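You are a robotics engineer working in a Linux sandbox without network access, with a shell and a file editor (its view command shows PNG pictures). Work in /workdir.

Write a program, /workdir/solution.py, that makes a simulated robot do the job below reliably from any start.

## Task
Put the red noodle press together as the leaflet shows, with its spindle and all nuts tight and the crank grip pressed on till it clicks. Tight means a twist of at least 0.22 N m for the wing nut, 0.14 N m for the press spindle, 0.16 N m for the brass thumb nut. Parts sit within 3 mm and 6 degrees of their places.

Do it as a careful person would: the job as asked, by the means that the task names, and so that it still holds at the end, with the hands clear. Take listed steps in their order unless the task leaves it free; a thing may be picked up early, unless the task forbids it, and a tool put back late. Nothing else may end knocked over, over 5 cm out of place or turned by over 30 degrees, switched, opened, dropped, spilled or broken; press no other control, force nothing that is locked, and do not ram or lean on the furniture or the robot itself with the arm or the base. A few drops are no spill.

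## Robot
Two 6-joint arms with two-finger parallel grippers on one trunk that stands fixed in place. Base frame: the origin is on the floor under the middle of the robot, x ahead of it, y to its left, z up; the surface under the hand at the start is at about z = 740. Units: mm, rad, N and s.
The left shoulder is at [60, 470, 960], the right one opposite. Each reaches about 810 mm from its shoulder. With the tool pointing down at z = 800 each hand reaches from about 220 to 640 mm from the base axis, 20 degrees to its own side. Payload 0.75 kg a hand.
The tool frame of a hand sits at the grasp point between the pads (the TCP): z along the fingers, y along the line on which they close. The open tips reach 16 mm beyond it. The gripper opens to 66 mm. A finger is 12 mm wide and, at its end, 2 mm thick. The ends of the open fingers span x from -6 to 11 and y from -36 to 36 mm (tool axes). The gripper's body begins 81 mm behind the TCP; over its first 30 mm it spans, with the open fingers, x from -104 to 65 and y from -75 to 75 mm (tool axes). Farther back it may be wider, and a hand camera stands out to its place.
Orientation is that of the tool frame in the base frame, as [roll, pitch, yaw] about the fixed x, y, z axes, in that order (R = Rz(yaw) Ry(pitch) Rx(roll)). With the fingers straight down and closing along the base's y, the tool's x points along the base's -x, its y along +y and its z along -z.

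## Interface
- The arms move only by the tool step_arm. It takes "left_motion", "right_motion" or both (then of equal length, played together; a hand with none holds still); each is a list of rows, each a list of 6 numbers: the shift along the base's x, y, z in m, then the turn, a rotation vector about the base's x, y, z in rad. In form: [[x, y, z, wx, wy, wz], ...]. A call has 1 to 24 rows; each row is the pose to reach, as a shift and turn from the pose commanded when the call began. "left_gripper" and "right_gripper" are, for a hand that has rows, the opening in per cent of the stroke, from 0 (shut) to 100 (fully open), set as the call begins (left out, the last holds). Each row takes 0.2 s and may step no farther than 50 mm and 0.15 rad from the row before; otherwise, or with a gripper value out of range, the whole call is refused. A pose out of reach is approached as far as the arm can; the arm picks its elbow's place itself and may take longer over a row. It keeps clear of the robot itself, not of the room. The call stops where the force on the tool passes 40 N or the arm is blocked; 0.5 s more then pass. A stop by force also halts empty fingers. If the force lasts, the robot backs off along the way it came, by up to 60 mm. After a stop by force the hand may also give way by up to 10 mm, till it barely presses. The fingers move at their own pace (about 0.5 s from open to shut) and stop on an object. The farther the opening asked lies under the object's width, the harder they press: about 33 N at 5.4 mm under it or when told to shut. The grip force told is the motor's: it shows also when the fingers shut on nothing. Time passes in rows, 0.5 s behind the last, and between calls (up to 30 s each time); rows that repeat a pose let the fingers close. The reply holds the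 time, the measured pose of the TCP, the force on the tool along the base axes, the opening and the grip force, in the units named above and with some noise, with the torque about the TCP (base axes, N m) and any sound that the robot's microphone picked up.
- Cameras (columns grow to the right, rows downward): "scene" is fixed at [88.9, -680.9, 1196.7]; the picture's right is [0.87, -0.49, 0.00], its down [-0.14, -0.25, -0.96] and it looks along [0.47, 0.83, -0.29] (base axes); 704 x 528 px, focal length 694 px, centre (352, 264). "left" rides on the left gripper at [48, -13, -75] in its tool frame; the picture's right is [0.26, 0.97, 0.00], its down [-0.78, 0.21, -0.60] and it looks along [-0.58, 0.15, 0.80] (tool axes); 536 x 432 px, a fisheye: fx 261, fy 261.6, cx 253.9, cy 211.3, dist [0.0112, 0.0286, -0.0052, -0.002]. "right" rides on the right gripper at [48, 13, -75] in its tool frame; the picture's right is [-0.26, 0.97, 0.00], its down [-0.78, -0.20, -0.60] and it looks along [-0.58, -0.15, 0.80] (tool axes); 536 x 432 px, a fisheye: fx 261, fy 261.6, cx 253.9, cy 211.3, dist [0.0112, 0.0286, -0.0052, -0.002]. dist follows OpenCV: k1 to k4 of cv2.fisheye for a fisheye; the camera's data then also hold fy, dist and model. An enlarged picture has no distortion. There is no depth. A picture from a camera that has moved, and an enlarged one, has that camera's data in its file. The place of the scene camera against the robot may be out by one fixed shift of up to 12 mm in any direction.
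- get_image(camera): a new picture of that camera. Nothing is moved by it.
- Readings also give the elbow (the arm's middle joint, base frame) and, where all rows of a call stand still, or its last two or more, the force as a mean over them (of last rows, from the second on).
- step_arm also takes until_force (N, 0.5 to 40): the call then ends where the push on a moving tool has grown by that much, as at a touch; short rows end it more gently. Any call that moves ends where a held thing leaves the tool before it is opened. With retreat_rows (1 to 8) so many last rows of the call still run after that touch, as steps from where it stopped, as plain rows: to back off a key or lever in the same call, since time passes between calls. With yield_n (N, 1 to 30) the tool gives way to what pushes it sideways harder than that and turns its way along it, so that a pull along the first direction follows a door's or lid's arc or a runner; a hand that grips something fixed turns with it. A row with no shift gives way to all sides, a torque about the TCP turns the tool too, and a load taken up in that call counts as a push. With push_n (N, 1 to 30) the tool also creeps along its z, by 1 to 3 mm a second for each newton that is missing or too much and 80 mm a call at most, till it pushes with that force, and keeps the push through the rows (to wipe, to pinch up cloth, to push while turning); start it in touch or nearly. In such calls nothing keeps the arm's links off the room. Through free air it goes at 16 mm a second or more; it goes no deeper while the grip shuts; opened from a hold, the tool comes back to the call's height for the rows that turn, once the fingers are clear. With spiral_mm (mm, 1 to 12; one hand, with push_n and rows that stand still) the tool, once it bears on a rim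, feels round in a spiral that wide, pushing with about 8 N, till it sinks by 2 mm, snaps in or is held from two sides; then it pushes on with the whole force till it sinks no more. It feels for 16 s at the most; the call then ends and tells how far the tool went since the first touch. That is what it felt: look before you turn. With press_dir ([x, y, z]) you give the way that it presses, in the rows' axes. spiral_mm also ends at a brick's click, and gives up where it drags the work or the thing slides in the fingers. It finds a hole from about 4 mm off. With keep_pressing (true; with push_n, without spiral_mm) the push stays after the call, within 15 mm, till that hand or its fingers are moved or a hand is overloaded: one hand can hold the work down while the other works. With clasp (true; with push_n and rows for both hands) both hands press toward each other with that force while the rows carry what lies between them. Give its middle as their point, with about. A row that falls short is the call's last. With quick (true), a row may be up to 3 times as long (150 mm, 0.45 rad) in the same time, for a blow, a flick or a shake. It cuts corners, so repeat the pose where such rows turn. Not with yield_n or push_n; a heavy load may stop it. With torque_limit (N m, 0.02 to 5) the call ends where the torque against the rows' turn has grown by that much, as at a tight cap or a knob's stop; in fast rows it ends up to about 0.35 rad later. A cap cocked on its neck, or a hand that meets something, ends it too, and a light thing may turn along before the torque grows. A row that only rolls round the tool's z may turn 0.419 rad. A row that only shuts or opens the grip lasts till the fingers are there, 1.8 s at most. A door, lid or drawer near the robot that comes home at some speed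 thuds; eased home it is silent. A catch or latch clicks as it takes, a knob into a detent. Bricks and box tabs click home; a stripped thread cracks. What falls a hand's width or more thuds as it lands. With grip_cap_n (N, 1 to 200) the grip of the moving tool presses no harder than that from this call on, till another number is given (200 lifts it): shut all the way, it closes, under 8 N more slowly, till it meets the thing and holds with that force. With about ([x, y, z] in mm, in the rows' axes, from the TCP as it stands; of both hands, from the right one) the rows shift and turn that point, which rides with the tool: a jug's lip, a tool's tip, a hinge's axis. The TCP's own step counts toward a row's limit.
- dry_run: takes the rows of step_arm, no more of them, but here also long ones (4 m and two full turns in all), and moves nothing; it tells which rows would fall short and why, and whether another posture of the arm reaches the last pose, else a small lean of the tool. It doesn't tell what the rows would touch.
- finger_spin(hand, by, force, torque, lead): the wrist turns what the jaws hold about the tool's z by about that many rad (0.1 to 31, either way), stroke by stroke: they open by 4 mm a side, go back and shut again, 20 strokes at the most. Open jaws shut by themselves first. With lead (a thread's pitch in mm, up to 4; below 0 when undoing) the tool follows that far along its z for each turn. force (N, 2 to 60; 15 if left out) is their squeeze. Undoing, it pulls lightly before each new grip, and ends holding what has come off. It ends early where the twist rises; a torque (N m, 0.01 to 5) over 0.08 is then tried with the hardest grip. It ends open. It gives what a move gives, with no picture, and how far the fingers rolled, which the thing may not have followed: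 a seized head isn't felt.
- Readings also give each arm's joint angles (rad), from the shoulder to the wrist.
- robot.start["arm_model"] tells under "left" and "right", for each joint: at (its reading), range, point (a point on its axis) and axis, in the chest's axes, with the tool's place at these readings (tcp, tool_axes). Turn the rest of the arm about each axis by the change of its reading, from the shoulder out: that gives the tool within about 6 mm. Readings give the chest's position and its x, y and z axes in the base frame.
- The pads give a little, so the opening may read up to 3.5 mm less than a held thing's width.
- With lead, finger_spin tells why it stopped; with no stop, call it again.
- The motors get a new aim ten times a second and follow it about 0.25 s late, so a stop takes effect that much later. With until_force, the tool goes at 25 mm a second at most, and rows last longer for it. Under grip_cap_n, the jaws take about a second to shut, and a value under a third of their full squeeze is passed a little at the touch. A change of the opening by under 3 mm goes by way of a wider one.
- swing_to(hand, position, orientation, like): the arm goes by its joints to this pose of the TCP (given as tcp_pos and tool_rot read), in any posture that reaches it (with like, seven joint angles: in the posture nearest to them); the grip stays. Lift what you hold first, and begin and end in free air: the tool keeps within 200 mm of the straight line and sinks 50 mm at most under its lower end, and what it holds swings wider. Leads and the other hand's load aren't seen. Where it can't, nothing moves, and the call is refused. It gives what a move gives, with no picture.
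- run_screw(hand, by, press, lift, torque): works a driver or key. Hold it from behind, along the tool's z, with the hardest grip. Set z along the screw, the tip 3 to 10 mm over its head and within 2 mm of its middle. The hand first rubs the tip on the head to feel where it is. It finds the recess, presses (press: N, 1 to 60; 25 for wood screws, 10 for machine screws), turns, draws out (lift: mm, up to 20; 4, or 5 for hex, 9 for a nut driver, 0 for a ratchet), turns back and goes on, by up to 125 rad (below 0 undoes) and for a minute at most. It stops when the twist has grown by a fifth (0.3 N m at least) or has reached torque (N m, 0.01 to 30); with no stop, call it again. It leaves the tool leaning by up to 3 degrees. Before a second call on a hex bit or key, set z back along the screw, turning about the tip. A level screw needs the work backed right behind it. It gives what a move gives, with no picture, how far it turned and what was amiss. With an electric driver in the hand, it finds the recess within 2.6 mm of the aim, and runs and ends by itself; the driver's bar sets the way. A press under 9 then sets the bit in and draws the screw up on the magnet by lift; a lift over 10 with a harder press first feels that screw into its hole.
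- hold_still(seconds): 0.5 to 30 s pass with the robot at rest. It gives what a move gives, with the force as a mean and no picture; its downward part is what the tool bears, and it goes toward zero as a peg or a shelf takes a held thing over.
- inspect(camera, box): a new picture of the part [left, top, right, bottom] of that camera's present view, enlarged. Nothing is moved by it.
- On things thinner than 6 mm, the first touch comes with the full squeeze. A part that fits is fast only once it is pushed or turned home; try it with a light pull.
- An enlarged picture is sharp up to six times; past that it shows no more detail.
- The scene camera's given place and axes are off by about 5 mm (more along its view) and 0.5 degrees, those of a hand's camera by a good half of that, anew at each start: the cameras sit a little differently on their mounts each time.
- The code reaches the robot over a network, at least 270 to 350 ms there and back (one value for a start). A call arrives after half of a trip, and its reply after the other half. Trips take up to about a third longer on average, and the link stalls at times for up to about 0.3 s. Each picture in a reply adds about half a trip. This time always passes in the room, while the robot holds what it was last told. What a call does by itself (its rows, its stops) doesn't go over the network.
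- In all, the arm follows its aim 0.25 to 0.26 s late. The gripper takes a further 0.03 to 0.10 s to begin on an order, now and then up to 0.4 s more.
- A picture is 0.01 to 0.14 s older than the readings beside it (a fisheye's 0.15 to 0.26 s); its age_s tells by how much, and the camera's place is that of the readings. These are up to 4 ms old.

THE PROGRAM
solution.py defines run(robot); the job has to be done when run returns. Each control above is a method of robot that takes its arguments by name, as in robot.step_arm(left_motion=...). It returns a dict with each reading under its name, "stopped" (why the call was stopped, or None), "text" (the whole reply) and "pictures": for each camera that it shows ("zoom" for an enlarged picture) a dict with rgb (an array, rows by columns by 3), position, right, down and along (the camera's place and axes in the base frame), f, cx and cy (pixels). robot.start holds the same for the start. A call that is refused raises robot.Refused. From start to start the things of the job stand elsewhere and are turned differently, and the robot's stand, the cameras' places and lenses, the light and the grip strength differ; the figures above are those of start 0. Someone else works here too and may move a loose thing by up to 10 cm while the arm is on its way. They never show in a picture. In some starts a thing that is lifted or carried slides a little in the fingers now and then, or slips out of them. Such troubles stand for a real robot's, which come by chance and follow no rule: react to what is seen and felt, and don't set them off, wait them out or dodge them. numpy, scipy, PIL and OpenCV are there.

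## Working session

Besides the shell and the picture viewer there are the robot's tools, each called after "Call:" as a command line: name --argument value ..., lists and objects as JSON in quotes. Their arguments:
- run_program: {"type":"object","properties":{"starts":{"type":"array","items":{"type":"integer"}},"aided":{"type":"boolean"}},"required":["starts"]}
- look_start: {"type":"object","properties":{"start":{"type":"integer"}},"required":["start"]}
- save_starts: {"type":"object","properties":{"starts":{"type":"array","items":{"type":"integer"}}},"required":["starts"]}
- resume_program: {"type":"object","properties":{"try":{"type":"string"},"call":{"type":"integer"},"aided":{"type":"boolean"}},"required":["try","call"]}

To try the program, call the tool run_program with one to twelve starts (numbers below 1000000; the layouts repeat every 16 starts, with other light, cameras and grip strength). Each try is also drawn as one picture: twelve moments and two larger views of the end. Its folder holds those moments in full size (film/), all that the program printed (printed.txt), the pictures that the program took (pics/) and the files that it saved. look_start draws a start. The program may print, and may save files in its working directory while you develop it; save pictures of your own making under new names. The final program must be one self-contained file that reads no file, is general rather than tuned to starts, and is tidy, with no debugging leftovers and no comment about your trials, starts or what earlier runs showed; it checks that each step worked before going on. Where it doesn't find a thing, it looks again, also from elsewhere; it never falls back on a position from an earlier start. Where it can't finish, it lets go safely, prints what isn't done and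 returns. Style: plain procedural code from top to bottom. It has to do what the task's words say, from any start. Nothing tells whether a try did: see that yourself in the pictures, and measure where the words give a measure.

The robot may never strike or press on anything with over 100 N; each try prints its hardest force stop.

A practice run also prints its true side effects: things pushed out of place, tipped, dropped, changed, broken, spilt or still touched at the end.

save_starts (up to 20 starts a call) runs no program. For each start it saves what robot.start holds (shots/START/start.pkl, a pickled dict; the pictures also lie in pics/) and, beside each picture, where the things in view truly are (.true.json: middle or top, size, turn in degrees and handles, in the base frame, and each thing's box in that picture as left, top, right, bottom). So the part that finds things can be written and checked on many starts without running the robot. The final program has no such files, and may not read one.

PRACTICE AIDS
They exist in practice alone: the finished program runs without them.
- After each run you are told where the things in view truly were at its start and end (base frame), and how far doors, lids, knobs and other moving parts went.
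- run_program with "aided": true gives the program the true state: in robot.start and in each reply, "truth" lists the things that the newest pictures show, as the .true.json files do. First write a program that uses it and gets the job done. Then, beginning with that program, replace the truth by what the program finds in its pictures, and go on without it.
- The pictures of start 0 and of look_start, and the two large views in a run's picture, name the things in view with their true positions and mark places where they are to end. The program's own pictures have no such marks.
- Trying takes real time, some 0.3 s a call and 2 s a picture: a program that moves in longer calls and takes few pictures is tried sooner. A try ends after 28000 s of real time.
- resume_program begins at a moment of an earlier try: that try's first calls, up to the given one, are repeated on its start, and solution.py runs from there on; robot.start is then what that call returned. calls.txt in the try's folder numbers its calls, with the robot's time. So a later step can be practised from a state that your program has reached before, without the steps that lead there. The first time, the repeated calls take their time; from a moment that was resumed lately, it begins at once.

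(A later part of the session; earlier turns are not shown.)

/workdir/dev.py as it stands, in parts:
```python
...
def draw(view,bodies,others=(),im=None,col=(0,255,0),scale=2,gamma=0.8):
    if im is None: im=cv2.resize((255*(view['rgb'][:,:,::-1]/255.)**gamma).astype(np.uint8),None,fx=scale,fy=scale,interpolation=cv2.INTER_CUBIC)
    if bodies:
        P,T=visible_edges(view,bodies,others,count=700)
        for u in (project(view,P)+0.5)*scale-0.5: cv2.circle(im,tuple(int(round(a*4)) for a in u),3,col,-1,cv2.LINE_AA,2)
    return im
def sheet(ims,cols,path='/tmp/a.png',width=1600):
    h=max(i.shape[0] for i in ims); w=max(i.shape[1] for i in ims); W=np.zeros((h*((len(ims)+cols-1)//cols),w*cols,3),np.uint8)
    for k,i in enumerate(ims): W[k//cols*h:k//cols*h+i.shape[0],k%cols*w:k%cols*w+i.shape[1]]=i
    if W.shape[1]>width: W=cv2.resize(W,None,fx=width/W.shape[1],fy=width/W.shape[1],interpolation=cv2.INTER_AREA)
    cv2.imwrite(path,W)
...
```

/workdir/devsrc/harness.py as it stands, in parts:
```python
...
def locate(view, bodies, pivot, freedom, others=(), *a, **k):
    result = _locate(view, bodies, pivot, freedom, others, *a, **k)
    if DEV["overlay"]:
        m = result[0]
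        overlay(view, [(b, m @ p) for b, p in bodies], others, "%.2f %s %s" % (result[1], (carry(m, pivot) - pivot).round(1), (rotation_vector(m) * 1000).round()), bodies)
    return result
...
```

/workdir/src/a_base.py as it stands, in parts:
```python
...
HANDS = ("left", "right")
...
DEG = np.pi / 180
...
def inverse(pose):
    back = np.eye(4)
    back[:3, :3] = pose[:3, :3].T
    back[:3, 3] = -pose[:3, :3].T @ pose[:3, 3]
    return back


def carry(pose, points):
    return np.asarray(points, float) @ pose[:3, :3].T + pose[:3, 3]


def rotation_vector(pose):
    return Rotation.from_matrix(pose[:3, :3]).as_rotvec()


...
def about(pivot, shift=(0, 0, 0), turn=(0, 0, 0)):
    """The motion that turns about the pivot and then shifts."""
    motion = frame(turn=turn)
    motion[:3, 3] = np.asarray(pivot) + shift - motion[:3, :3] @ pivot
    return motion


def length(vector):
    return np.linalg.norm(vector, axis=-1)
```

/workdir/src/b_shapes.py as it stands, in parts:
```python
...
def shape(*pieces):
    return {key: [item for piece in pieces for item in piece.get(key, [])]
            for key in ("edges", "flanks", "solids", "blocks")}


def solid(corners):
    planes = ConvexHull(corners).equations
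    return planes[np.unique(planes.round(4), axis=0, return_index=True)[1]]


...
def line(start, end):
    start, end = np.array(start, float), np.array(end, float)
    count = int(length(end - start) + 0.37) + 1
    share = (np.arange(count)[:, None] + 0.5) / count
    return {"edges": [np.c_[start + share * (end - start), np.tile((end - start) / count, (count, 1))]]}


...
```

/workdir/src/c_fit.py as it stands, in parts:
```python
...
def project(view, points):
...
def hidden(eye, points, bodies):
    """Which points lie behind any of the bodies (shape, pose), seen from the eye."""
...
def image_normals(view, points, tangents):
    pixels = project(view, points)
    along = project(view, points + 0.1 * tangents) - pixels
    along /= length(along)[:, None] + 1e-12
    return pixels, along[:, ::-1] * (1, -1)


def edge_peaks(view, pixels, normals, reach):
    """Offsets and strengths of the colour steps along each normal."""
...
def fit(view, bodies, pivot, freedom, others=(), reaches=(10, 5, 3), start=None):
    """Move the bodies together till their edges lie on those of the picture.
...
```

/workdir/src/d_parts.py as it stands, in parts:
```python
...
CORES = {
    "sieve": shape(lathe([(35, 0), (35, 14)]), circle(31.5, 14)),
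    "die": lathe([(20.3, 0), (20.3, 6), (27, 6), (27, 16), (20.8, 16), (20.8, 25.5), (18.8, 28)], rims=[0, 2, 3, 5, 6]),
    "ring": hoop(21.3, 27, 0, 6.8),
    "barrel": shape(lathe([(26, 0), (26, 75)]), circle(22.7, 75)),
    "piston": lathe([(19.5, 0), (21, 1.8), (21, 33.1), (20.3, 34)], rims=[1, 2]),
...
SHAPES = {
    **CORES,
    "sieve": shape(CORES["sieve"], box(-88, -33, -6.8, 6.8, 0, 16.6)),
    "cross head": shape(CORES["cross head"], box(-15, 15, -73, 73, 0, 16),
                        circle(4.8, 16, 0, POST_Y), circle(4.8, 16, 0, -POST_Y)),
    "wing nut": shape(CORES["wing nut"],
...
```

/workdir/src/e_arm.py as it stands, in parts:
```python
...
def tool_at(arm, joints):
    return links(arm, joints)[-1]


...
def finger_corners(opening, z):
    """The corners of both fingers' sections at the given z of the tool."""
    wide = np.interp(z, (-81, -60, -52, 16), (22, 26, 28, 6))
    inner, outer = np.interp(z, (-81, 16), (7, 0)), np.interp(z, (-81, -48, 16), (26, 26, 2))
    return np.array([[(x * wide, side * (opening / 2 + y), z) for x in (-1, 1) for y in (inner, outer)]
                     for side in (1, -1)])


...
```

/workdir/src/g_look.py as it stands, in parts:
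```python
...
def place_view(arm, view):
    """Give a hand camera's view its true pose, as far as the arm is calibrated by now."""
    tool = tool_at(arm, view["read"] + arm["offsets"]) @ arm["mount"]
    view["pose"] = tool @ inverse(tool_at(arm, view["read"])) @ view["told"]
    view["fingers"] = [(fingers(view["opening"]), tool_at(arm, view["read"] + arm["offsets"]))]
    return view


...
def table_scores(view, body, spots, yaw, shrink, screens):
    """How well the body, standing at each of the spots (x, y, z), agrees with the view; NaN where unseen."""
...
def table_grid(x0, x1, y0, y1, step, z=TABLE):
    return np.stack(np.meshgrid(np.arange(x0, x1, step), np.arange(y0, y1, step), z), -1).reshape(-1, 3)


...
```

View /tmp/a.png

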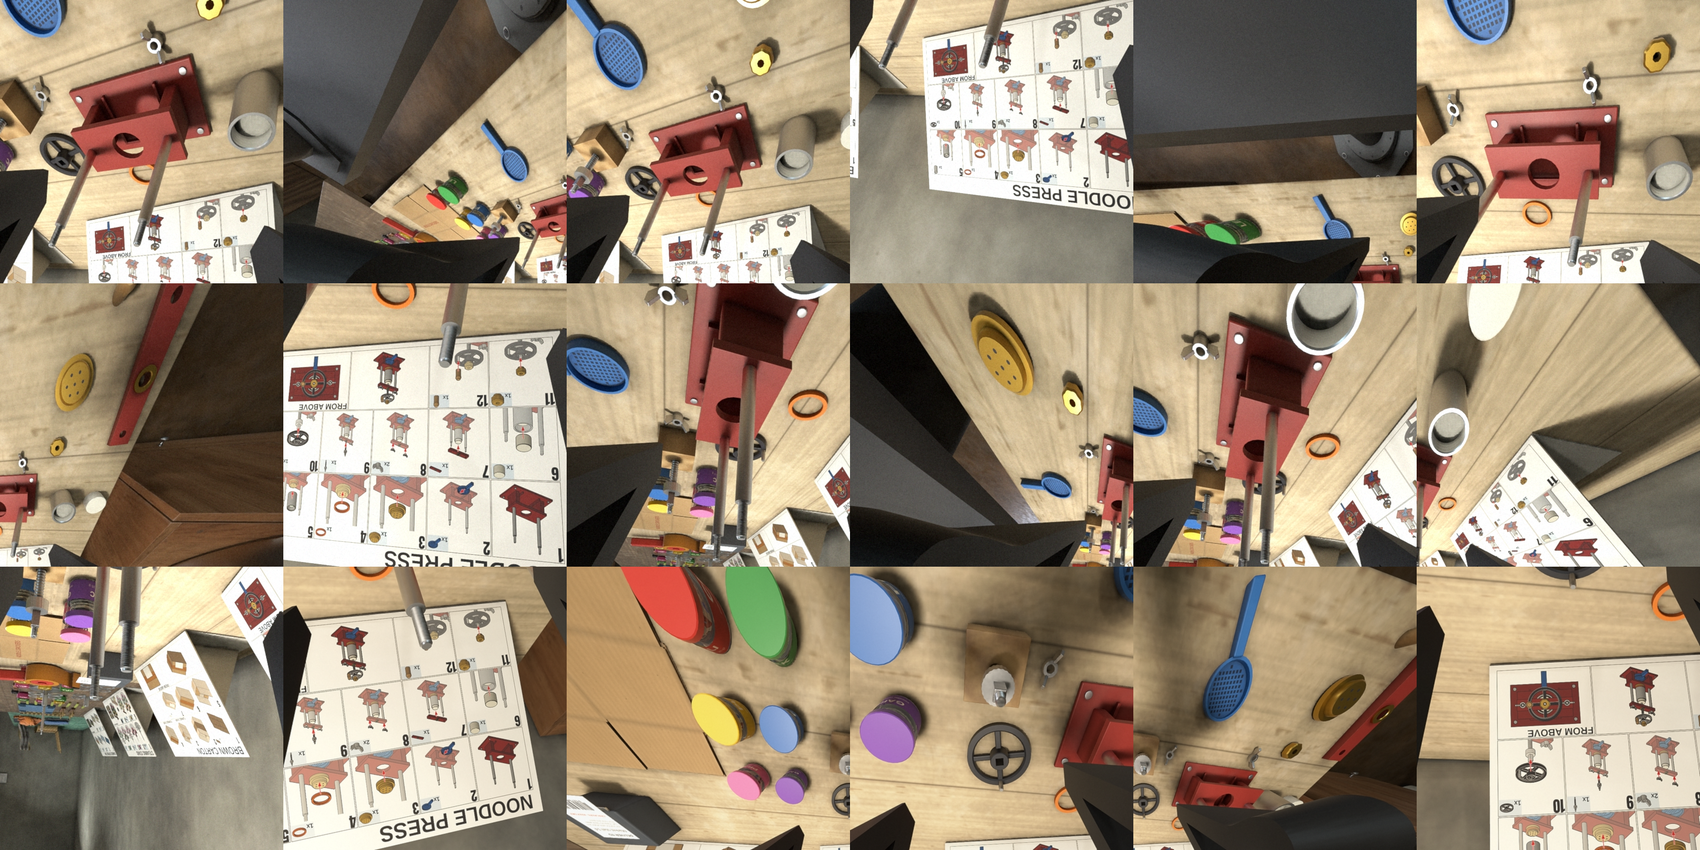

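```bash
cd /workdir; ls runs/007_start0/pics | grep png | tr '\n' ' '; python3 - <<'EOF'
import pickle
t=pickle.load(open('/workdir/runs/007_start0/trace.pkl','rb'))
print([v['call'] for v in t['views']])
print(t['readings'][3][3]['text'])
print(list(t['readings'][3][3].keys()))
EOF
sed -n 36,46p runs/007_start0/calls.txt
```

```text
000_left.png 000_right.png 000_scene.png 005_zoom.png 007_zoom.png 008_zoom.png 009_zoom.png 010_zoom.png 012_zoom.png 014_zoom.png 015_zoom.png 016_zoom.png 018_zoom.png 019_zoom.png 021_zoom.png 022_zoom.png 023_zoom.png 025_zoom.png 026_zoom.png 028_zoom.png 029_zoom.png 030_zoom.png 032_zoom.png 033_zoom.png 034_zoom.png 036_zoom.png 038_zoom.png 039_zoom.png 041_zoom.png 042_zoom.png 043_zoom.png 047_zoom.png 049_zoom.png 052_zoom.png 056_zoom.png 057_zoom.png 058_zoom.png 059_zoom.png 060_zoom.png 063_zoom.png 064_zoom.png 065_zoom.png 066_zoom.png 068_zoom.png 070_zoom.png 071_zoom.png 072_zoom.png 073_zoom.png 076_zoom.png 077_zoom.png 078_zoom.png 079_zoom.png 080_zoom.png 082_zoom.png 084_zoom.png 085_zoom.png 086_zoom.png 089_zoom.png 090_zoom.png 091_zoom.png 092_zoom.png 093_zoom.png 097_zoom.png 099_zoom.png 102_zoom.png [0, 0, 0, 4, 5, 6, 7, 8, 10, 11, 12, 13, 15, 16, 17, 18, 19, 21, 22, 23, 24, 25, 27, 28, 29, 30, 32, 33, 34, 35, 36, 39, 41, 43, 46, 47, 48, 49, 50, 52, 53, 54, 55, 57, 58, 59, 60, 61, 63, 64, 65, 66, 67, 69, 70, 71, 72, 74, 75, 76, 77, 78, 81, 83, 85]
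clock: 16.5
left_tcp_pos: [300.5, 220.6, 1028.2]
left_tool_rot: [3.079, 0.057, 2.758]
left_force: [-4.0, 4.6, -2.5]
left_moment: [-0.07, 0.03, -0.06]
left_gripper_width: 66.0
left_grip_force: 0.1
left_joint angles: [0.85, -0.052, 0.0, 1.744, -0.082, 1.429, 0.478]
left_elbow: [89.2, 437.0, 1263.1]
right_tcp_pos: [288.0, -390.0, 1079.7]
right_tool_rot: [-3.14, 0.302, -2.786]
right_force: [2.5, 2.2, 1.8]
right_moment: [0.02, 0.12, -0.08]
right_gripper_width: 66.0
right_grip_force: 0.0
right_joint angles: [0.333, -0.586, 0.0, 2.065, 0.003, 1.361, -0.023]
right_elbow: [-50.1, -508.2, 1243.0]
left joints allow a turn about the tool's z of: [3.491, -2.443]
chest position: [-0.1, -0.2, 960.2]
chest axes: [[1.0, 0.0, 0.0], [0.0, 1.0, 0.0], [0.0, 0.0, 1.0]]
['stopped', 'text', 'clock', 'left_tcp_pos', 'left_tool_rot', 'left_force', 'left_moment', 'left_gripper_width', 'left_grip_force', 'left_joint angles', 'left_elbow', 'right_tcp_pos', 'right_tool_rot', 'right_force', 'right_moment', 'right_gripper_width', 'right_grip_force', 'right_joint angles', 'right_elbow', "left joints allow a turn about the tool's z of", 'chest position', 'chest axes']
36 41.5 s inspect
37 44.9 s step_arm
38 46.7 s step_arm
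39 47.1 s inspect
40 49.2 s step_arm
41 49.6 s inspect
42 51.6 s step_arm
43 52.1 s inspect
44 53.9 s step_arm
45 56.7 s step_arm
46 57.0 s inspect
```

```bash
cd /workdir; cat >> dev.py <<'EOF'
def load_views(run):
    t=pickle.load(open(run+'/trace.pkl','rb')); files=[f for f in sorted(glob.glob(run+'/pics/*.png'),key=lambda f:int(f.split('/')[-1].split('_')[0])) if '/000_' not in f]
    vs=[v for v in t['views'] if v['call']>0]
    assert len(vs)==len(files),(len(vs),len(files))
    out=[]
    for v,f in zip(vs,files):
        v=dict(v); v['rgb']=cv2.imread(f)[:,:,::-1].copy(); v['tone']=cv2.GaussianBlur(v['rgb'].astype(np.float32)+25,(0,0),0.9); v['file']=f; out.append(v)
    return out
def load_job(run,name): return pickle.load(open(run+'/job_%s.pkl'%name,'rb'))['job']
EOF
cat > /tmp/t.py <<'EOF'
exec(open('/workdir/dev.py').read())
ims=[]
for run in ('007_start0',):
    run='/workdir/runs/'+run; job=load_job(run,'cal')
    for v in load_views(run):
        if v.get('tips'):
            arm=job['arms'][v['hand']]; place_view(arm,v)
            T=tool_at(arm,v['read']+arm['offsets'])
            im=draw(v,None,gamma=0.5)
            c=np.concatenate([finger_corners(v['opening'],z) for z in (16,-10,-52)],1)
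            for f in c:
                u=(project(v,carry(T,f))+0.5)*2
                for a,b in ((0,1),(1,3),(3,2),(2,0),(0,4),(1,5),(2,6),(3,7),(4,8),(5,9),(6,10),(7,11)): cv2.line(im,tuple(u[a].astype(int)),tuple(u[b].astype(int)),(0,255,0),1,cv2.LINE_AA)
            ims.append(im); print(v['opening'],v['f'])
sheet(ims,3,width=1800)
EOF
python3 /tmp/t.py
```

```text
66.0 419.1
30.0 646.3
2.0 1008.0
66.0 438.8
30.0 666.5
2.0 1020.9
```

View /tmp/a.png

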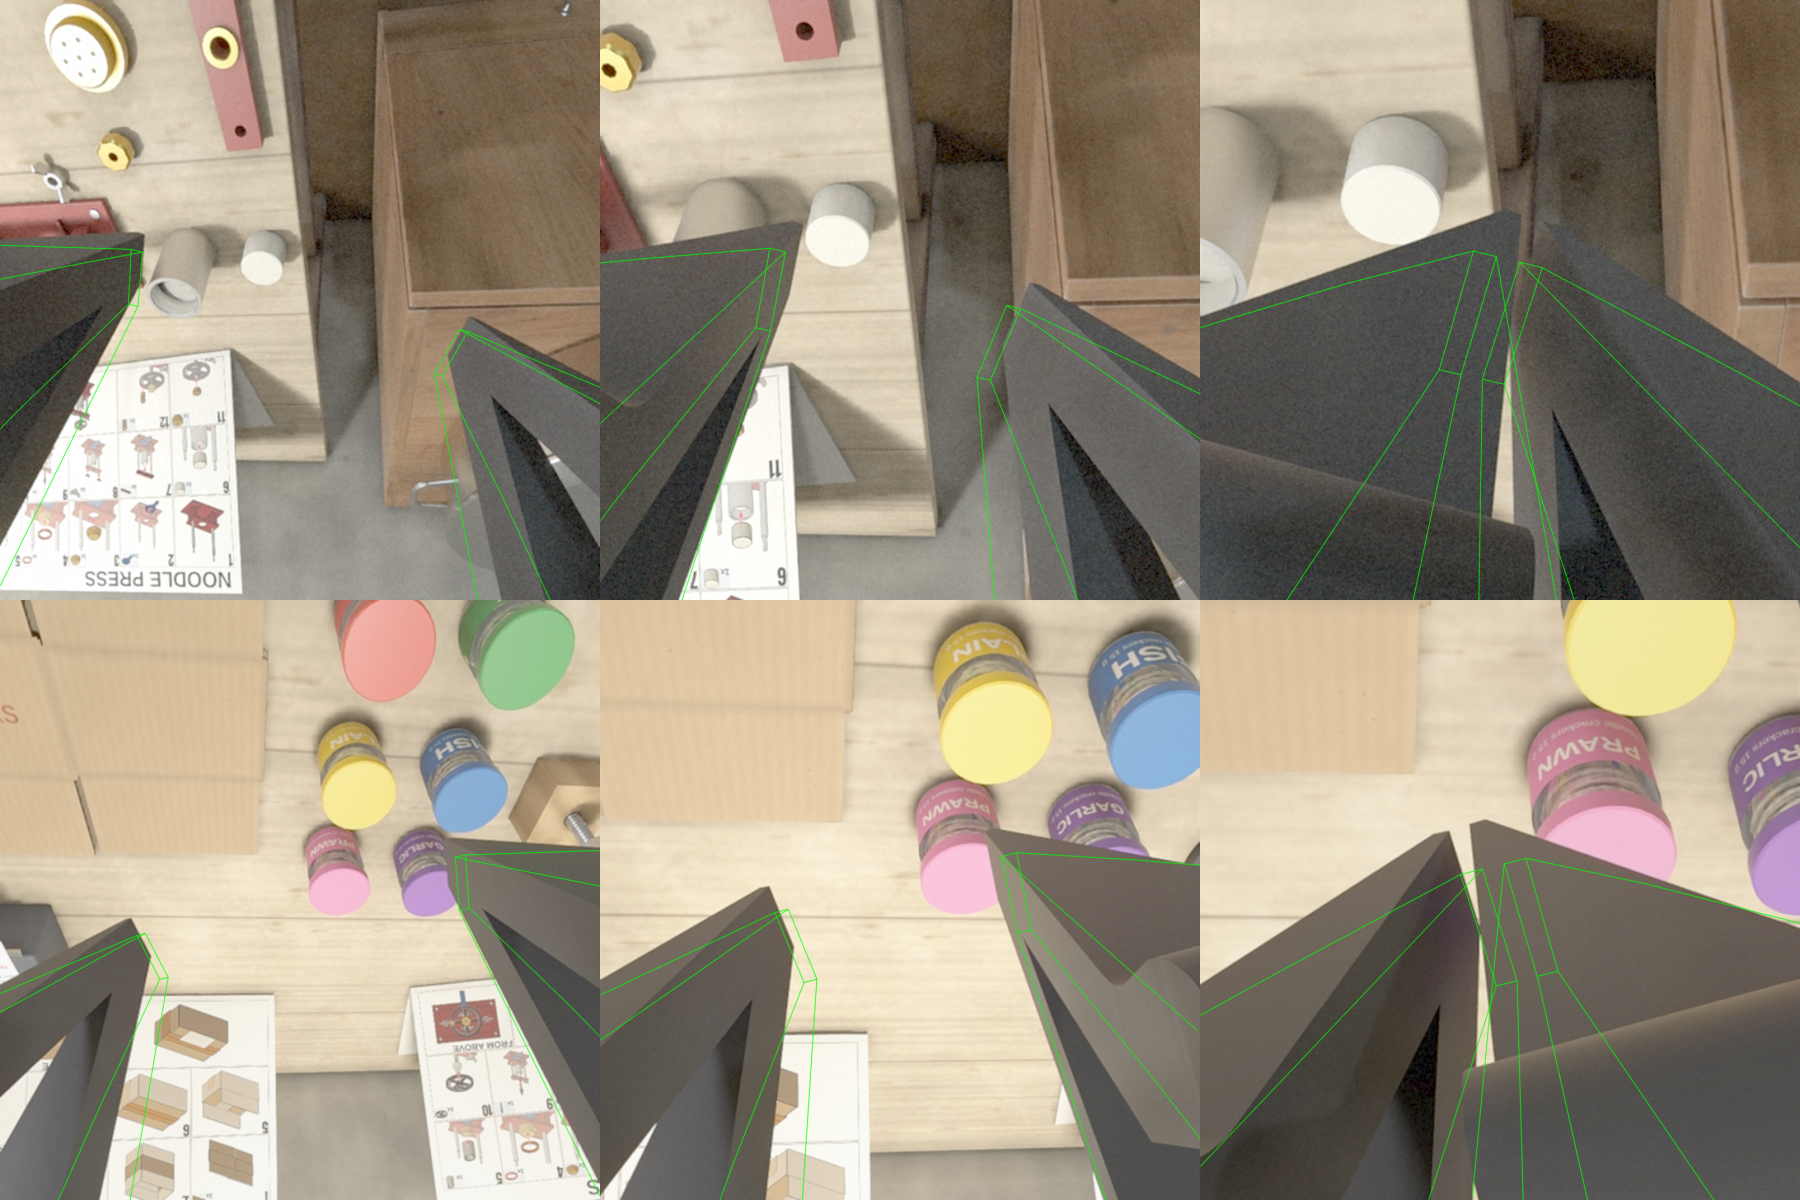

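```bash
cd /workdir; cat > /tmp/t.py <<'EOF'
exec(open('/workdir/dev.py').read())
def tips(opening,p,L=32):
    x0,w,k1,k2,m,n,t=p
    out=[]
    for s in (1,-1):
        rings=[np.array([(x0+w+k1*d,s*(opening/2+n*d),16-d),(x0+w+k1*d,s*(opening/2+t+m*d),16-d),(x0-w-k2*d,s*(opening/2+t+m*d),16-d),(x0-w-k2*d,s*(opening/2+n*d),16-d)]) for d in (0,L)]
        out+=[line(a,b) for a,b in zip(*rings)]+[line(a,b) for a,b in zip(rings[0],np.roll(rings[0],1,0))]+[{'solids':[solid(np.concatenate(rings))]}]
    return shape(*out)
data=[]
for run in ('007_start0','007_start4','007_start12'):
    run='/workdir/runs/'+run; job=load_job(run,'cal')
    for h in HANDS:
        arm=job['arms'][h]; vs=[]
        for v in load_views(run):
            if v.get('tips') and v['hand']==h:
                v['pose']=inverse(tool_at(arm,v['read']))@v['told']; vs.append(v)
        data.append((arm,vs))
p=np.array([2.5,6,0.31,0.31,0.375,0.07,2.0])
F=np.diag([3,3,3,.005,.005,.005])
for it in range(4):
    obs=[]; x0=[]; ims=[]
    for arm,vs in data:
        lens=arm['lens'][:3,3]
        m,sh,_=locate(vs[0],[(tips(66,p),np.eye(4))],lens,F)
        x0+=list(np.r_[carry(m,lens)-lens,rotation_vector(m)]/np.diag(F))
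        for v in vs:
            m2,sh2,_=fit(v,[(tips(v['opening'],p),m)],lens,F*0.3)
            body=tips(v['opening'],p); E=np.concatenate(body['edges']); P=carry(m2@m,E[:,:3]); T=E[:,3:]@(m2@m)[:3,:3].T
            ok=~hidden(v['pose'][:3,3],P,[(body,m2@m)]); px,nr=image_normals(v,P,T); ok&=np.all((px>8)&(px<528),1)
            off,st=edge_peaks(v,px,nr,4); b=st.argmax(1); r=np.arange(len(b)); ok&=st[r,b]>0.5
            # store identity of points by (edge index, share)
            idx=np.concatenate([np.c_[np.full(len(e),i),(np.arange(len(e))+.5)/len(e)] for i,e in enumerate(body['edges'])])
            obs.append((len(x0)//6-1,v,idx[ok],(px+nr*off[r,b][:,None])[ok],nr[ok],lens))
            if it==3: ims.append(draw(v,[(body,m2@m)],gamma=0.5,scale=1))
    def pts(opening,p,idx):
        body=tips(opening,p); ends=np.array([(e[0,:3]-e[0,3:]/2,e[-1,:3]+e[-1,3:]/2) for e in body['edges']]); i=idx[:,0].astype(int)
        return ends[i,0]+(ends[i,1]-ends[i,0])*idx[:,1:]
    def res(x):
        pp=np.r_[2.5,x[:6]]; R=[x[6:]]
        for k,v,idx,px,nr,lens in obs:
            a=x[6+6*k:12+6*k]*np.diag(F); R.append(((project(v,carry(about(lens,a[:3],a[3:]),pts(v['opening'],pp,idx)))-px)*nr).sum(1)/2)
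        return np.concatenate(R)
    r=least_squares(res,np.r_[p[1:],x0],loss='soft_l1',f_scale=0.3,max_nfev=12); p=np.r_[2.5,r.x[:6]]
    print(p.round(3), np.median(abs(r.fun))*2)
for k,(arm,vs) in enumerate(data):
    a=r.x[6+6*k:12+6*k]*np.diag(F); lens=arm['lens'][:3,3]
    print('fingers',-a[:3],-a[3:]*1000,' stand',carry(arm['mount'],lens)-lens,rotation_vector(arm['mount'])*1000)
sheet(ims,6,width=1800)
EOF
python3 /tmp/t.py
```

```text
[2.5  5.61 0.32 0.29 0.38 0.06 1.01] 1.8078964617649542
[2.5  5.26 0.33 0.27 0.36 0.07 0.53] 1.8444749635902669
[2.5  5.11 0.33 0.31 0.37 0.08 0.28] 1.1353437341159998
[2.5  5.1  0.33 0.33 0.36 0.09 0.24] 1.002301607625685
fingers [-4.62 -1.79  4.44] [ 0.36  0.52 -7.72]  stand [-1.96 -0.49  4.24] [ 3.85 -1.85  0.03]
fingers [-2.18  4.03 -3.78] [ 7.1  -1.01 13.92]  stand [ 0.6   0.28 -2.64] [-6.72 -4.65 -0.07]
fingers [ 1.96  0.51 -6.99] [ -1.73   0.84 -12.55]  stand [ 2.73  1.84 -6.07] [ 0.82  3.76 -0.43]
fingers [ 0.83  3.22 -1.5 ] [-0.49 -0.61 10.56]  stand [ 1.85  1.61 -0.16] [-3.4  -0.26  0.03]
fingers [ 3.91 -1.46 -1.35] [ 5.78 10.02 -1.29]  stand [ 4.11 -2.65  0.6 ] [ 1.56 -0.19  0.12]
fingers [ 5.58 -0.37 -5.08] [-0.51 -2.67  1.13]  stand [ 5.66 -0.19 -3.84] [-0.31  4.45  0.15]
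```

View /tmp/a.png

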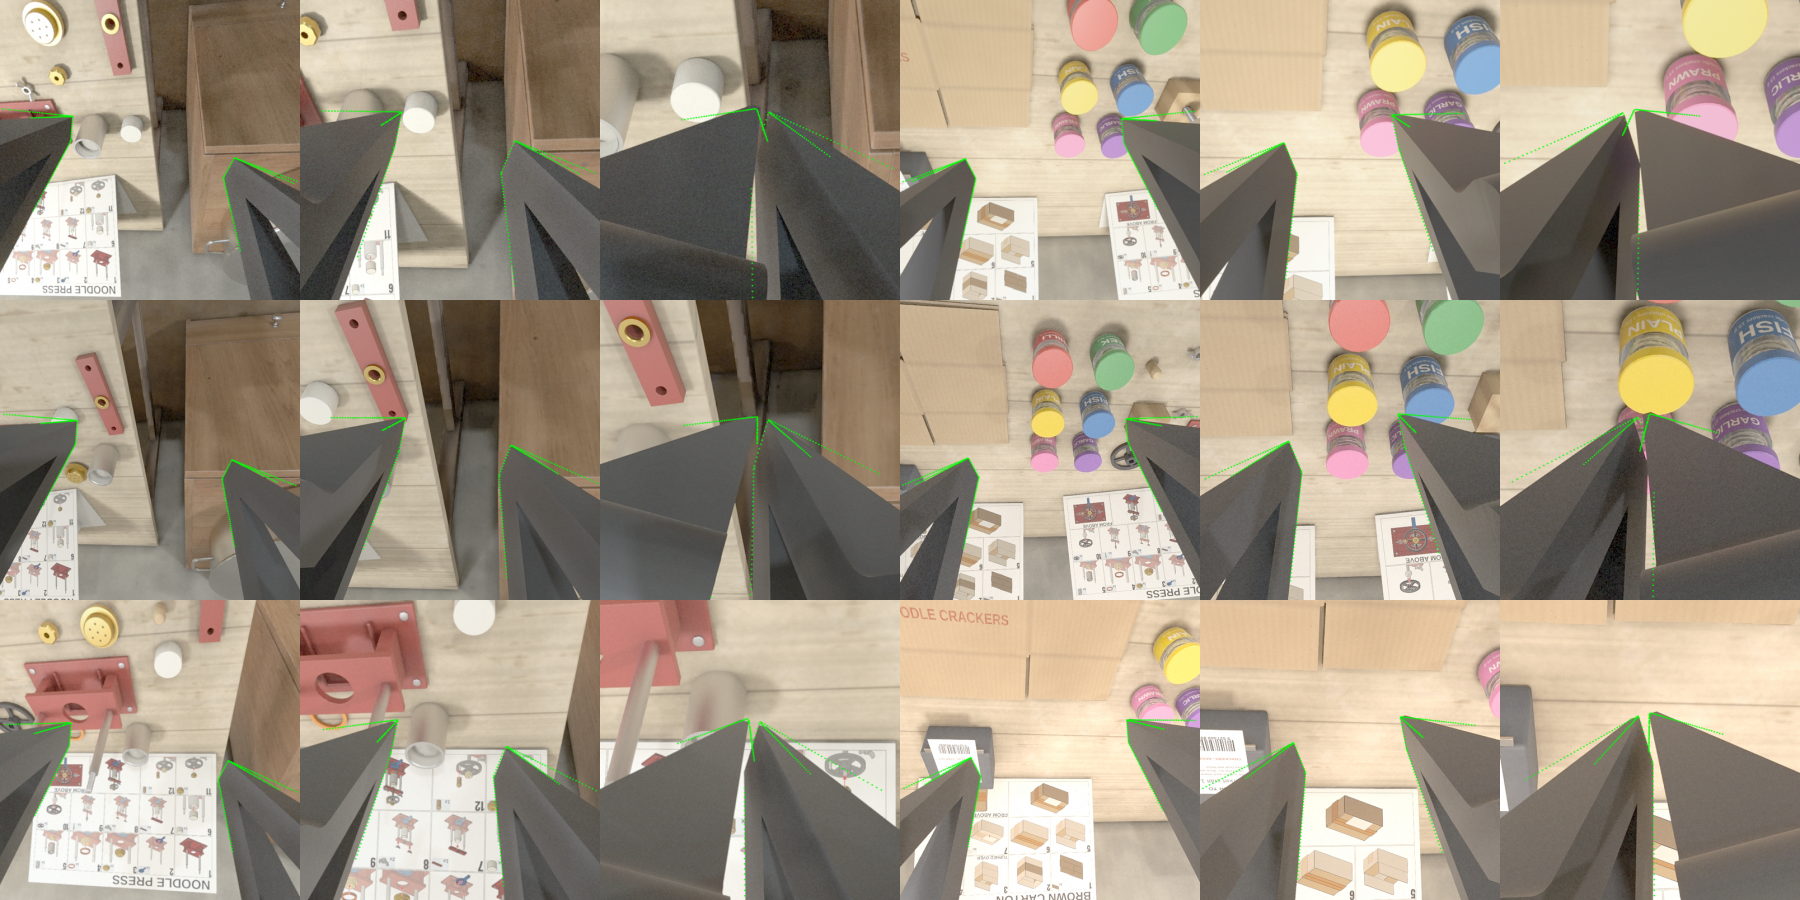

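```bash
cd /workdir; cat > /tmp/t.py <<'EOF'
exec(open('/workdir/dev.py').read())
def tips(opening,p,L=26):
    x0,w,k1,k2,m,n,t,x1=p
    out=[]
    for s in (1,-1):
        P=lambda x,y,d:(x,s*(opening/2+y),16-d)
        out+=[line(P(x0+w-1,0,0),P(x0-w+1,0,0)),line(P(x0-w-k2,n,1),P(x0-w-k2*L,n*L,L)),line(P(x0+x1+k1,t+m,1),P(x0+x1+k1*L,t+m*L,L))]
    return shape(*out)
data=[]
for run in ('007_start0','007_start4','007_start12'):
    run='/workdir/runs/'+run; job=load_job(run,'cal')
    for h in HANDS:
        arm=job['arms'][h]; vs=[]
        for v in load_views(run):
            if v.get('tips') and v['hand']==h and v['opening']>10:
                v['pose']=inverse(tool_at(arm,v['read']))@v['told']; vs.append(v)
        data.append((arm,vs))
p=np.array([2.5,6,0.27,0.31,0.375,0.07,2.0,6])
F=np.diag([3,3,3,.004,.004,.004])
for it in range(6):
    obs=[]; x0=[]; ims=[]
    for arm,vs in data:
        lens=arm['lens'][:3,3]
        m,sh,_=locate(vs[0],[(tips(66,p),np.eye(4))],lens,F)
        x0+=list(np.r_[carry(m,lens)-lens,rotation_vector(m)]/np.diag(F))
        for v in vs:
            m2,sh2,_=fit(v,[(tips(v['opening'],p),m)],lens,F*0.3)
            body=tips(v['opening'],p); E=np.concatenate(body['edges']); P=carry(m2@m,E[:,:3]); T=E[:,3:]@(m2@m)[:3,:3].T
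            px,nr=image_normals(v,P,T); ok=np.all((px>8)&(px<528),1)
            off,st=edge_peaks(v,px,nr,12 if it<3 else 3); b=st.argmax(1); r=np.arange(len(b)); ok&=st[r,b]>0.5
            idx=np.concatenate([np.c_[np.full(len(e),i),(np.arange(len(e))+.5)/len(e)] for i,e in enumerate(body['edges'])])
            obs.append((len(x0)//6-1,v,idx[ok],(px+nr*off[r,b][:,None])[ok],nr[ok],lens))
            if it==5: ims.append(draw(v,[(body,m2@m)],gamma=0.5,scale=1)); print(round(sh,2),round(sh2,2),carry(m2,(2,0,16))-(2,0,16))
    def pts(opening,p,idx):
        body=tips(opening,p); ends=np.array([(e[0,:3]-e[0,3:]/2,e[-1,:3]+e[-1,3:]/2) for e in body['edges']]); i=idx[:,0].astype(int)
        return ends[i,0]+(ends[i,1]-ends[i,0])*idx[:,1:]
    def res(x):
        pp=np.r_[2.5,x[:7]]; R=[x[7:],[(x[5]-2)*3]]
        for k,v,idx,px,nr,lens in obs:
            a=x[7+6*k:13+6*k]*np.diag(F); R.append(((project(v,carry(about(lens,a[:3],a[3:]),pts(v['opening'],pp,idx)))-px)*nr).sum(1)/2)
        return np.concatenate(R)
    r=least_squares(res,np.r_[p[1:],x0],loss='soft_l1',f_scale=0.3,max_nfev=12); p=np.r_[2.5,r.x[:7]]
    print(p.round(3).tolist(), np.median(abs(r.fun))*2)
for k,(arm,vs) in enumerate(data):
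    a=r.x[7+6*k:13+6*k]*np.diag(F); lens=arm['lens'][:3,3]
    print('fingers',-a[:3],-a[3:]*1000,' stand',carry(arm['mount'],lens)-lens,rotation_vector(arm['mount'])*1000)
sheet(ims,4,width=1800)
EOF
python3 /tmp/t.py
```

```text
[2.5, 5.914, 0.195, 0.343, 0.476, 0.101, 2.187, 5.891] 0.6907071629334792
[2.5, 7.344, 0.229, 0.326, 0.384, 0.093, 1.853, 2.831] 0.41635740517460995
[2.5, 6.807, 0.227, 0.314, 0.388, 0.089, 1.817, 3.211] 0.40214008207270924
[2.5, 6.678, 0.221, 0.308, 0.393, 0.083, 1.587, 3.397] 0.303440494880557
[2.5, 6.578, 0.223, 0.311, 0.396, 0.085, 1.614, 3.455] 0.350741360094187
0.8 0.8 [ 0.03  0.01 -0.08]
0.8 0.48 [0.47 0.85 0.51]
0.84 0.85 [-0.   -0.01  0.04]
0.84 0.85 [-0.04  0.14 -0.02]
0.84 0.85 [ 0.04 -0.01 -0.06]
0.84 0.84 [-0.2  -0.05  0.36]
0.83 0.83 [ 0.06  0.02 -0.11]
0.83 0.84 [-0.16 -0.    0.18]
0.77 0.77 [-0.01  0.01  0.02]
0.77 0.79 [-0.11 -0.38 -0.64]
0.88 0.89 [-0.02 -0.01  0.07]
0.88 0.84 [-0.04  0.04 -0.08]
[2.5, 6.369, 0.22, 0.311, 0.401, 0.085, 1.58, 3.677] 0.3496926091480806
fingers [-6.74 -5.33  4.71] [-25.14   4.34 -25.26]  stand [-1.96 -0.49  4.24] [ 3.85 -1.85  0.03]
fingers [-2.69  1.57 -3.64] [-9.23 -6.1  -2.93]  stand [ 0.6   0.28 -2.64] [-6.72 -4.65 -0.07]
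fingers [ 1.02  1.61 -7.04] [ 3.99  0.52 -2.72]  stand [ 2.73  1.84 -6.07] [ 0.82  3.76 -0.43]
fingers [-0.06  2.1  -1.4 ] [-4.73 -1.15 -1.49]  stand [ 1.85  1.61 -0.16] [-3.4  -0.26  0.03]
fingers [ 3.78  0.03 -0.81] [15.87 -0.29  8.43]  stand [ 4.11 -2.65  0.6 ] [ 1.56 -0.19  0.12]
fingers [ 3.98 -0.64 -5.33] [-5.96  1.05  3.78]  stand [ 5.66 -0.19 -3.84] [-0.31  4.45  0.15]
```

View /tmp/a.png

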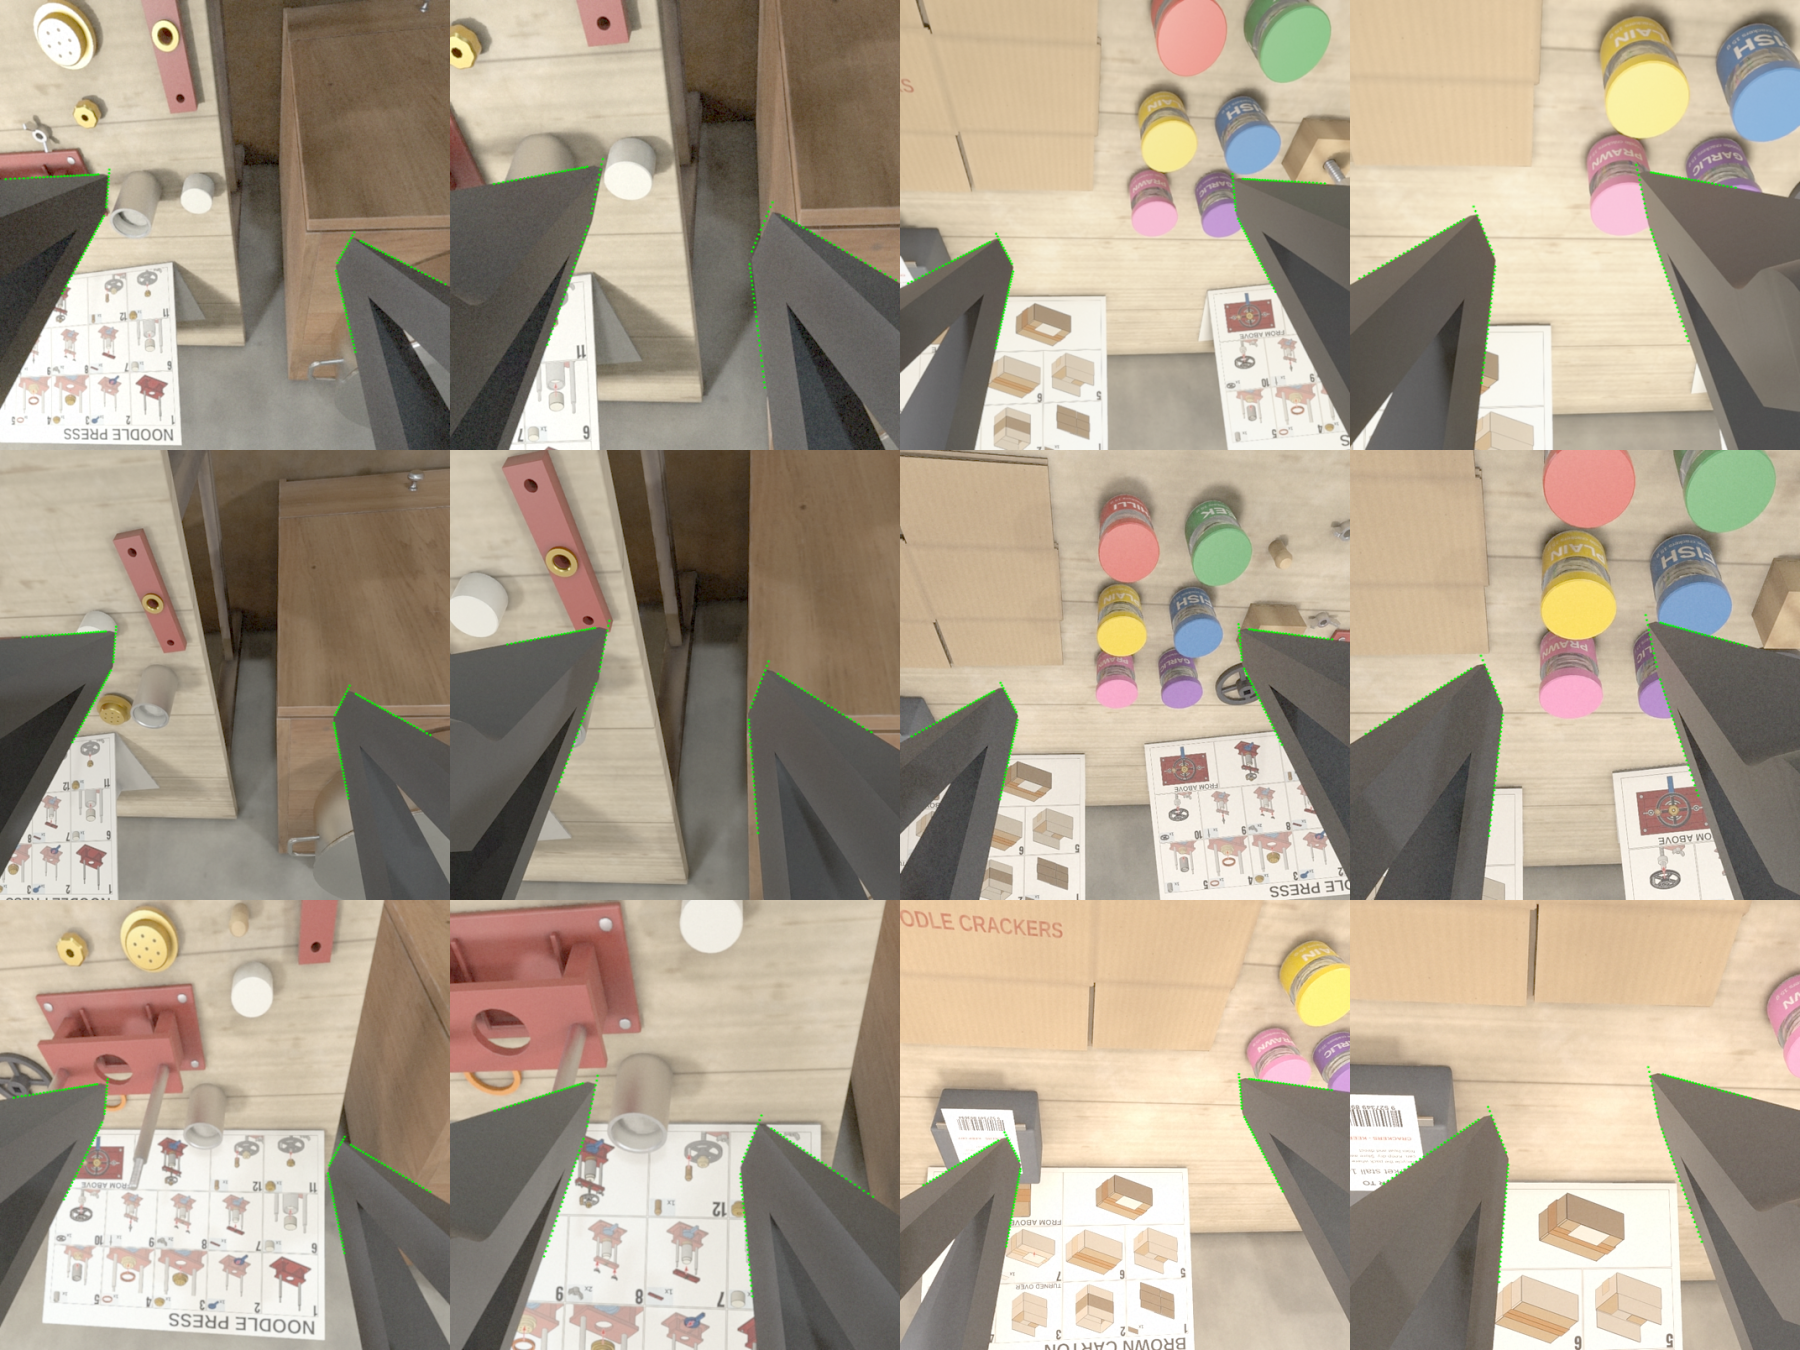

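```bash
cd /workdir; cat > /tmp/t.py <<'EOF'
exec(open('/workdir/dev.py').read())
import re
def truth_of(start):
    T={}
    for f in glob.glob('/workdir/shots/%d/pics/*.true.json'%start):
        for t in json.load(open(f))['things']: T[(t['name'],tuple(t['centre']))]=t
    return list(T.values())
KEY={'sieve':'sieve','die':'noodle die','ring':'ring','barrel':'barrel','piston':'piston','cross head':'cross head','wing nut':'wing nut','spindle':'spindle','wheel':'wheel','thumb nut':'thumb nut','crank grip':'crank grip','tub':'tub'}
for start in (0,4,12):
    run='/workdir/runs/007_start%d'%start; job=load_job(run,'cal'); tr=truth_of(start)
    views=[place_view(job['arms'][v['hand']],v) for v in load_views(run) if not v.get('tips') and (not v.get('tile') or (abs(v['cx']-268)<30 and v['cy']>400))]
    stand=job['things']['stand']; sp=[t for t in tr if 'spindle' in t['name']][0]['centre']; gauge=stand[:2,3]-(np.array(sp[:2])+(60.5,195.2))
    spots=table_grid(stand[0,3]-310,stand[0,3]+170,stand[1,3]-430,stand[1,3]+290,3.0)
    t0=time.time(); print(start,len(views),gauge)
    for kind,body in CORES.items():
        S=np.array([table_scores(v,body,spots+(0,0,4*(kind=='spindle')),0,3,v['fingers']+[(SHAPES['stand'],stand)]) for v in views])
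        n=np.isfinite(S).sum(0); s=np.nansum(S,0)/(n+0.7)
        P=np.array([np.array(t['centre'][:2])+gauge+((np.array([np.sin(t['yaw']*DEG),-np.cos(t['yaw']*DEG)])*-26.5) if kind=='sieve' else 0) for t in tr if KEY[kind] in t['name']]); out=[]
        for k in range(5):
            b=s.argmax(); d=length(P-spots[b,:2]).min(); out.append('%.2f(%d)%s'%(s[b],n[b],'*%.0f'%d if d<12 else '')); s[length(spots-spots[b])<18]=-1
        print('  %-11s'%kind,' '.join(out))
    print(time.time()-t0)
EOF
python3 /tmp/t.py
```

```text
0 20 [-4.64 -1.81]
  sieve       0.62(5)*5 0.42(4) 0.41(11) 0.37(10) 0.35(2)
  die         0.54(4)*2 0.38(8) 0.34(2) 0.30(2) 0.28(12)
  ring        0.66(12)*1 0.43(4) 0.39(8) 0.34(2) 0.32(2)
  barrel      0.48(13)*1 0.40(2) 0.39(2) 0.31(1) 0.29(2)
  piston      0.41(4) 0.35(2)*4 0.31(2) 0.30(2) 0.30(4)
  cross head  0.54(13) 0.45(1)*2 0.43(10) 0.39(2) 0.39(2)
  wing nut    0.46(17)*1 0.38(1) 0.35(12)*2 0.28(12) 0.26(2)
  spindle     0.27(1) 0.22(2) 0.22(2) 0.21(2) 0.21(3)
  wheel       0.57(11)*3 0.39(5) 0.27(4) 0.26(10) 0.25(4)
  thumb nut   0.60(12)*2 0.36(1) 0.33(10) 0.32(2) 0.30(8)
  crank grip  0.41(2)*2 0.33(2) 0.31(2) 0.30(2) 0.26(3)
  tub         0.47(3) 0.46(2)*1 0.42(2) 0.34(2)*4 0.32(3)
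62.66721725463867
4 20 [4.59 4.23]
  sieve       0.51(1)*3 0.43(10) 0.40(1) 0.40(10) 0.36(9)
  die         0.46(14)*3 0.44(12) 0.34(12) 0.33(2) 0.33(6)
  ring        0.67(7)*1 0.40(10) 0.34(12) 0.33(9) 0.33(5)
  barrel      0.40(1) 0.37(8)*3 0.35(2) 0.35(2) 0.30(3)
  piston      0.66(12)*2 0.37(12) 0.34(2) 0.33(2) 0.30(4)
  cross head  0.48(9) 0.44(2) 0.43(10) 0.41(4)*6 0.39(2)
  wing nut    0.41(2)*3 0.29(8) 0.29(12)*1 0.28(4) 0.28(6)
  spindle     0.32(2) 0.24(2) 0.23(1) 0.22(1) 0.22(2)
  wheel       0.54(10)*3 0.28(10) 0.27(9) 0.24(4) 0.22(10)
  thumb nut   0.55(9)*3 0.36(4) 0.32(10) 0.29(2) 0.28(2)
  crank grip  0.38(3)*3 0.26(4) 0.26(4) 0.25(2) 0.25(2)
  tub         0.51(1) 0.49(2)*1 0.48(3) 0.38(2) 0.31(2)
56.75315618515015
12 20 [1.24 1.1 ]
  sieve       0.49(2)*3 0.46(11) 0.40(15) 0.36(3) 0.35(3)
  die         0.63(16)*1 0.43(12) 0.34(11) 0.28(2) 0.26(2)
  ring        0.69(13)*3 0.42(16) 0.36(9) 0.33(2) 0.33(12)
  barrel      0.41(1) 0.39(11)*1 0.29(3) 0.28(2) 0.26(2)
  piston      0.60(14)*1 0.45(16) 0.30(4) 0.27(1) 0.26(3)
  cross head  0.48(16) 0.48(6)*1 0.43(11) 0.35(2) 0.35(2)
  wing nut    0.35(4)*1 0.33(1)*2 0.29(9) 0.29(3) 0.28(2)
  spindle     0.23(3)*4 0.23(2) 0.22(2) 0.21(2) 0.21(2)
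  wheel       0.56(10)*3 0.29(3) 0.28(3) 0.28(2) 0.24(3)
  thumb nut   0.54(15)*2 0.36(6) 0.34(11) 0.31(13) 0.27(3)
  crank grip  0.50(9)*1 0.28(2) 0.26(2) 0.24(7) 0.24(2)
  tub         0.50(3) 0.50(1) 0.36(1)*6 0.31(2) 0.20(3)
44.7048454284668
```

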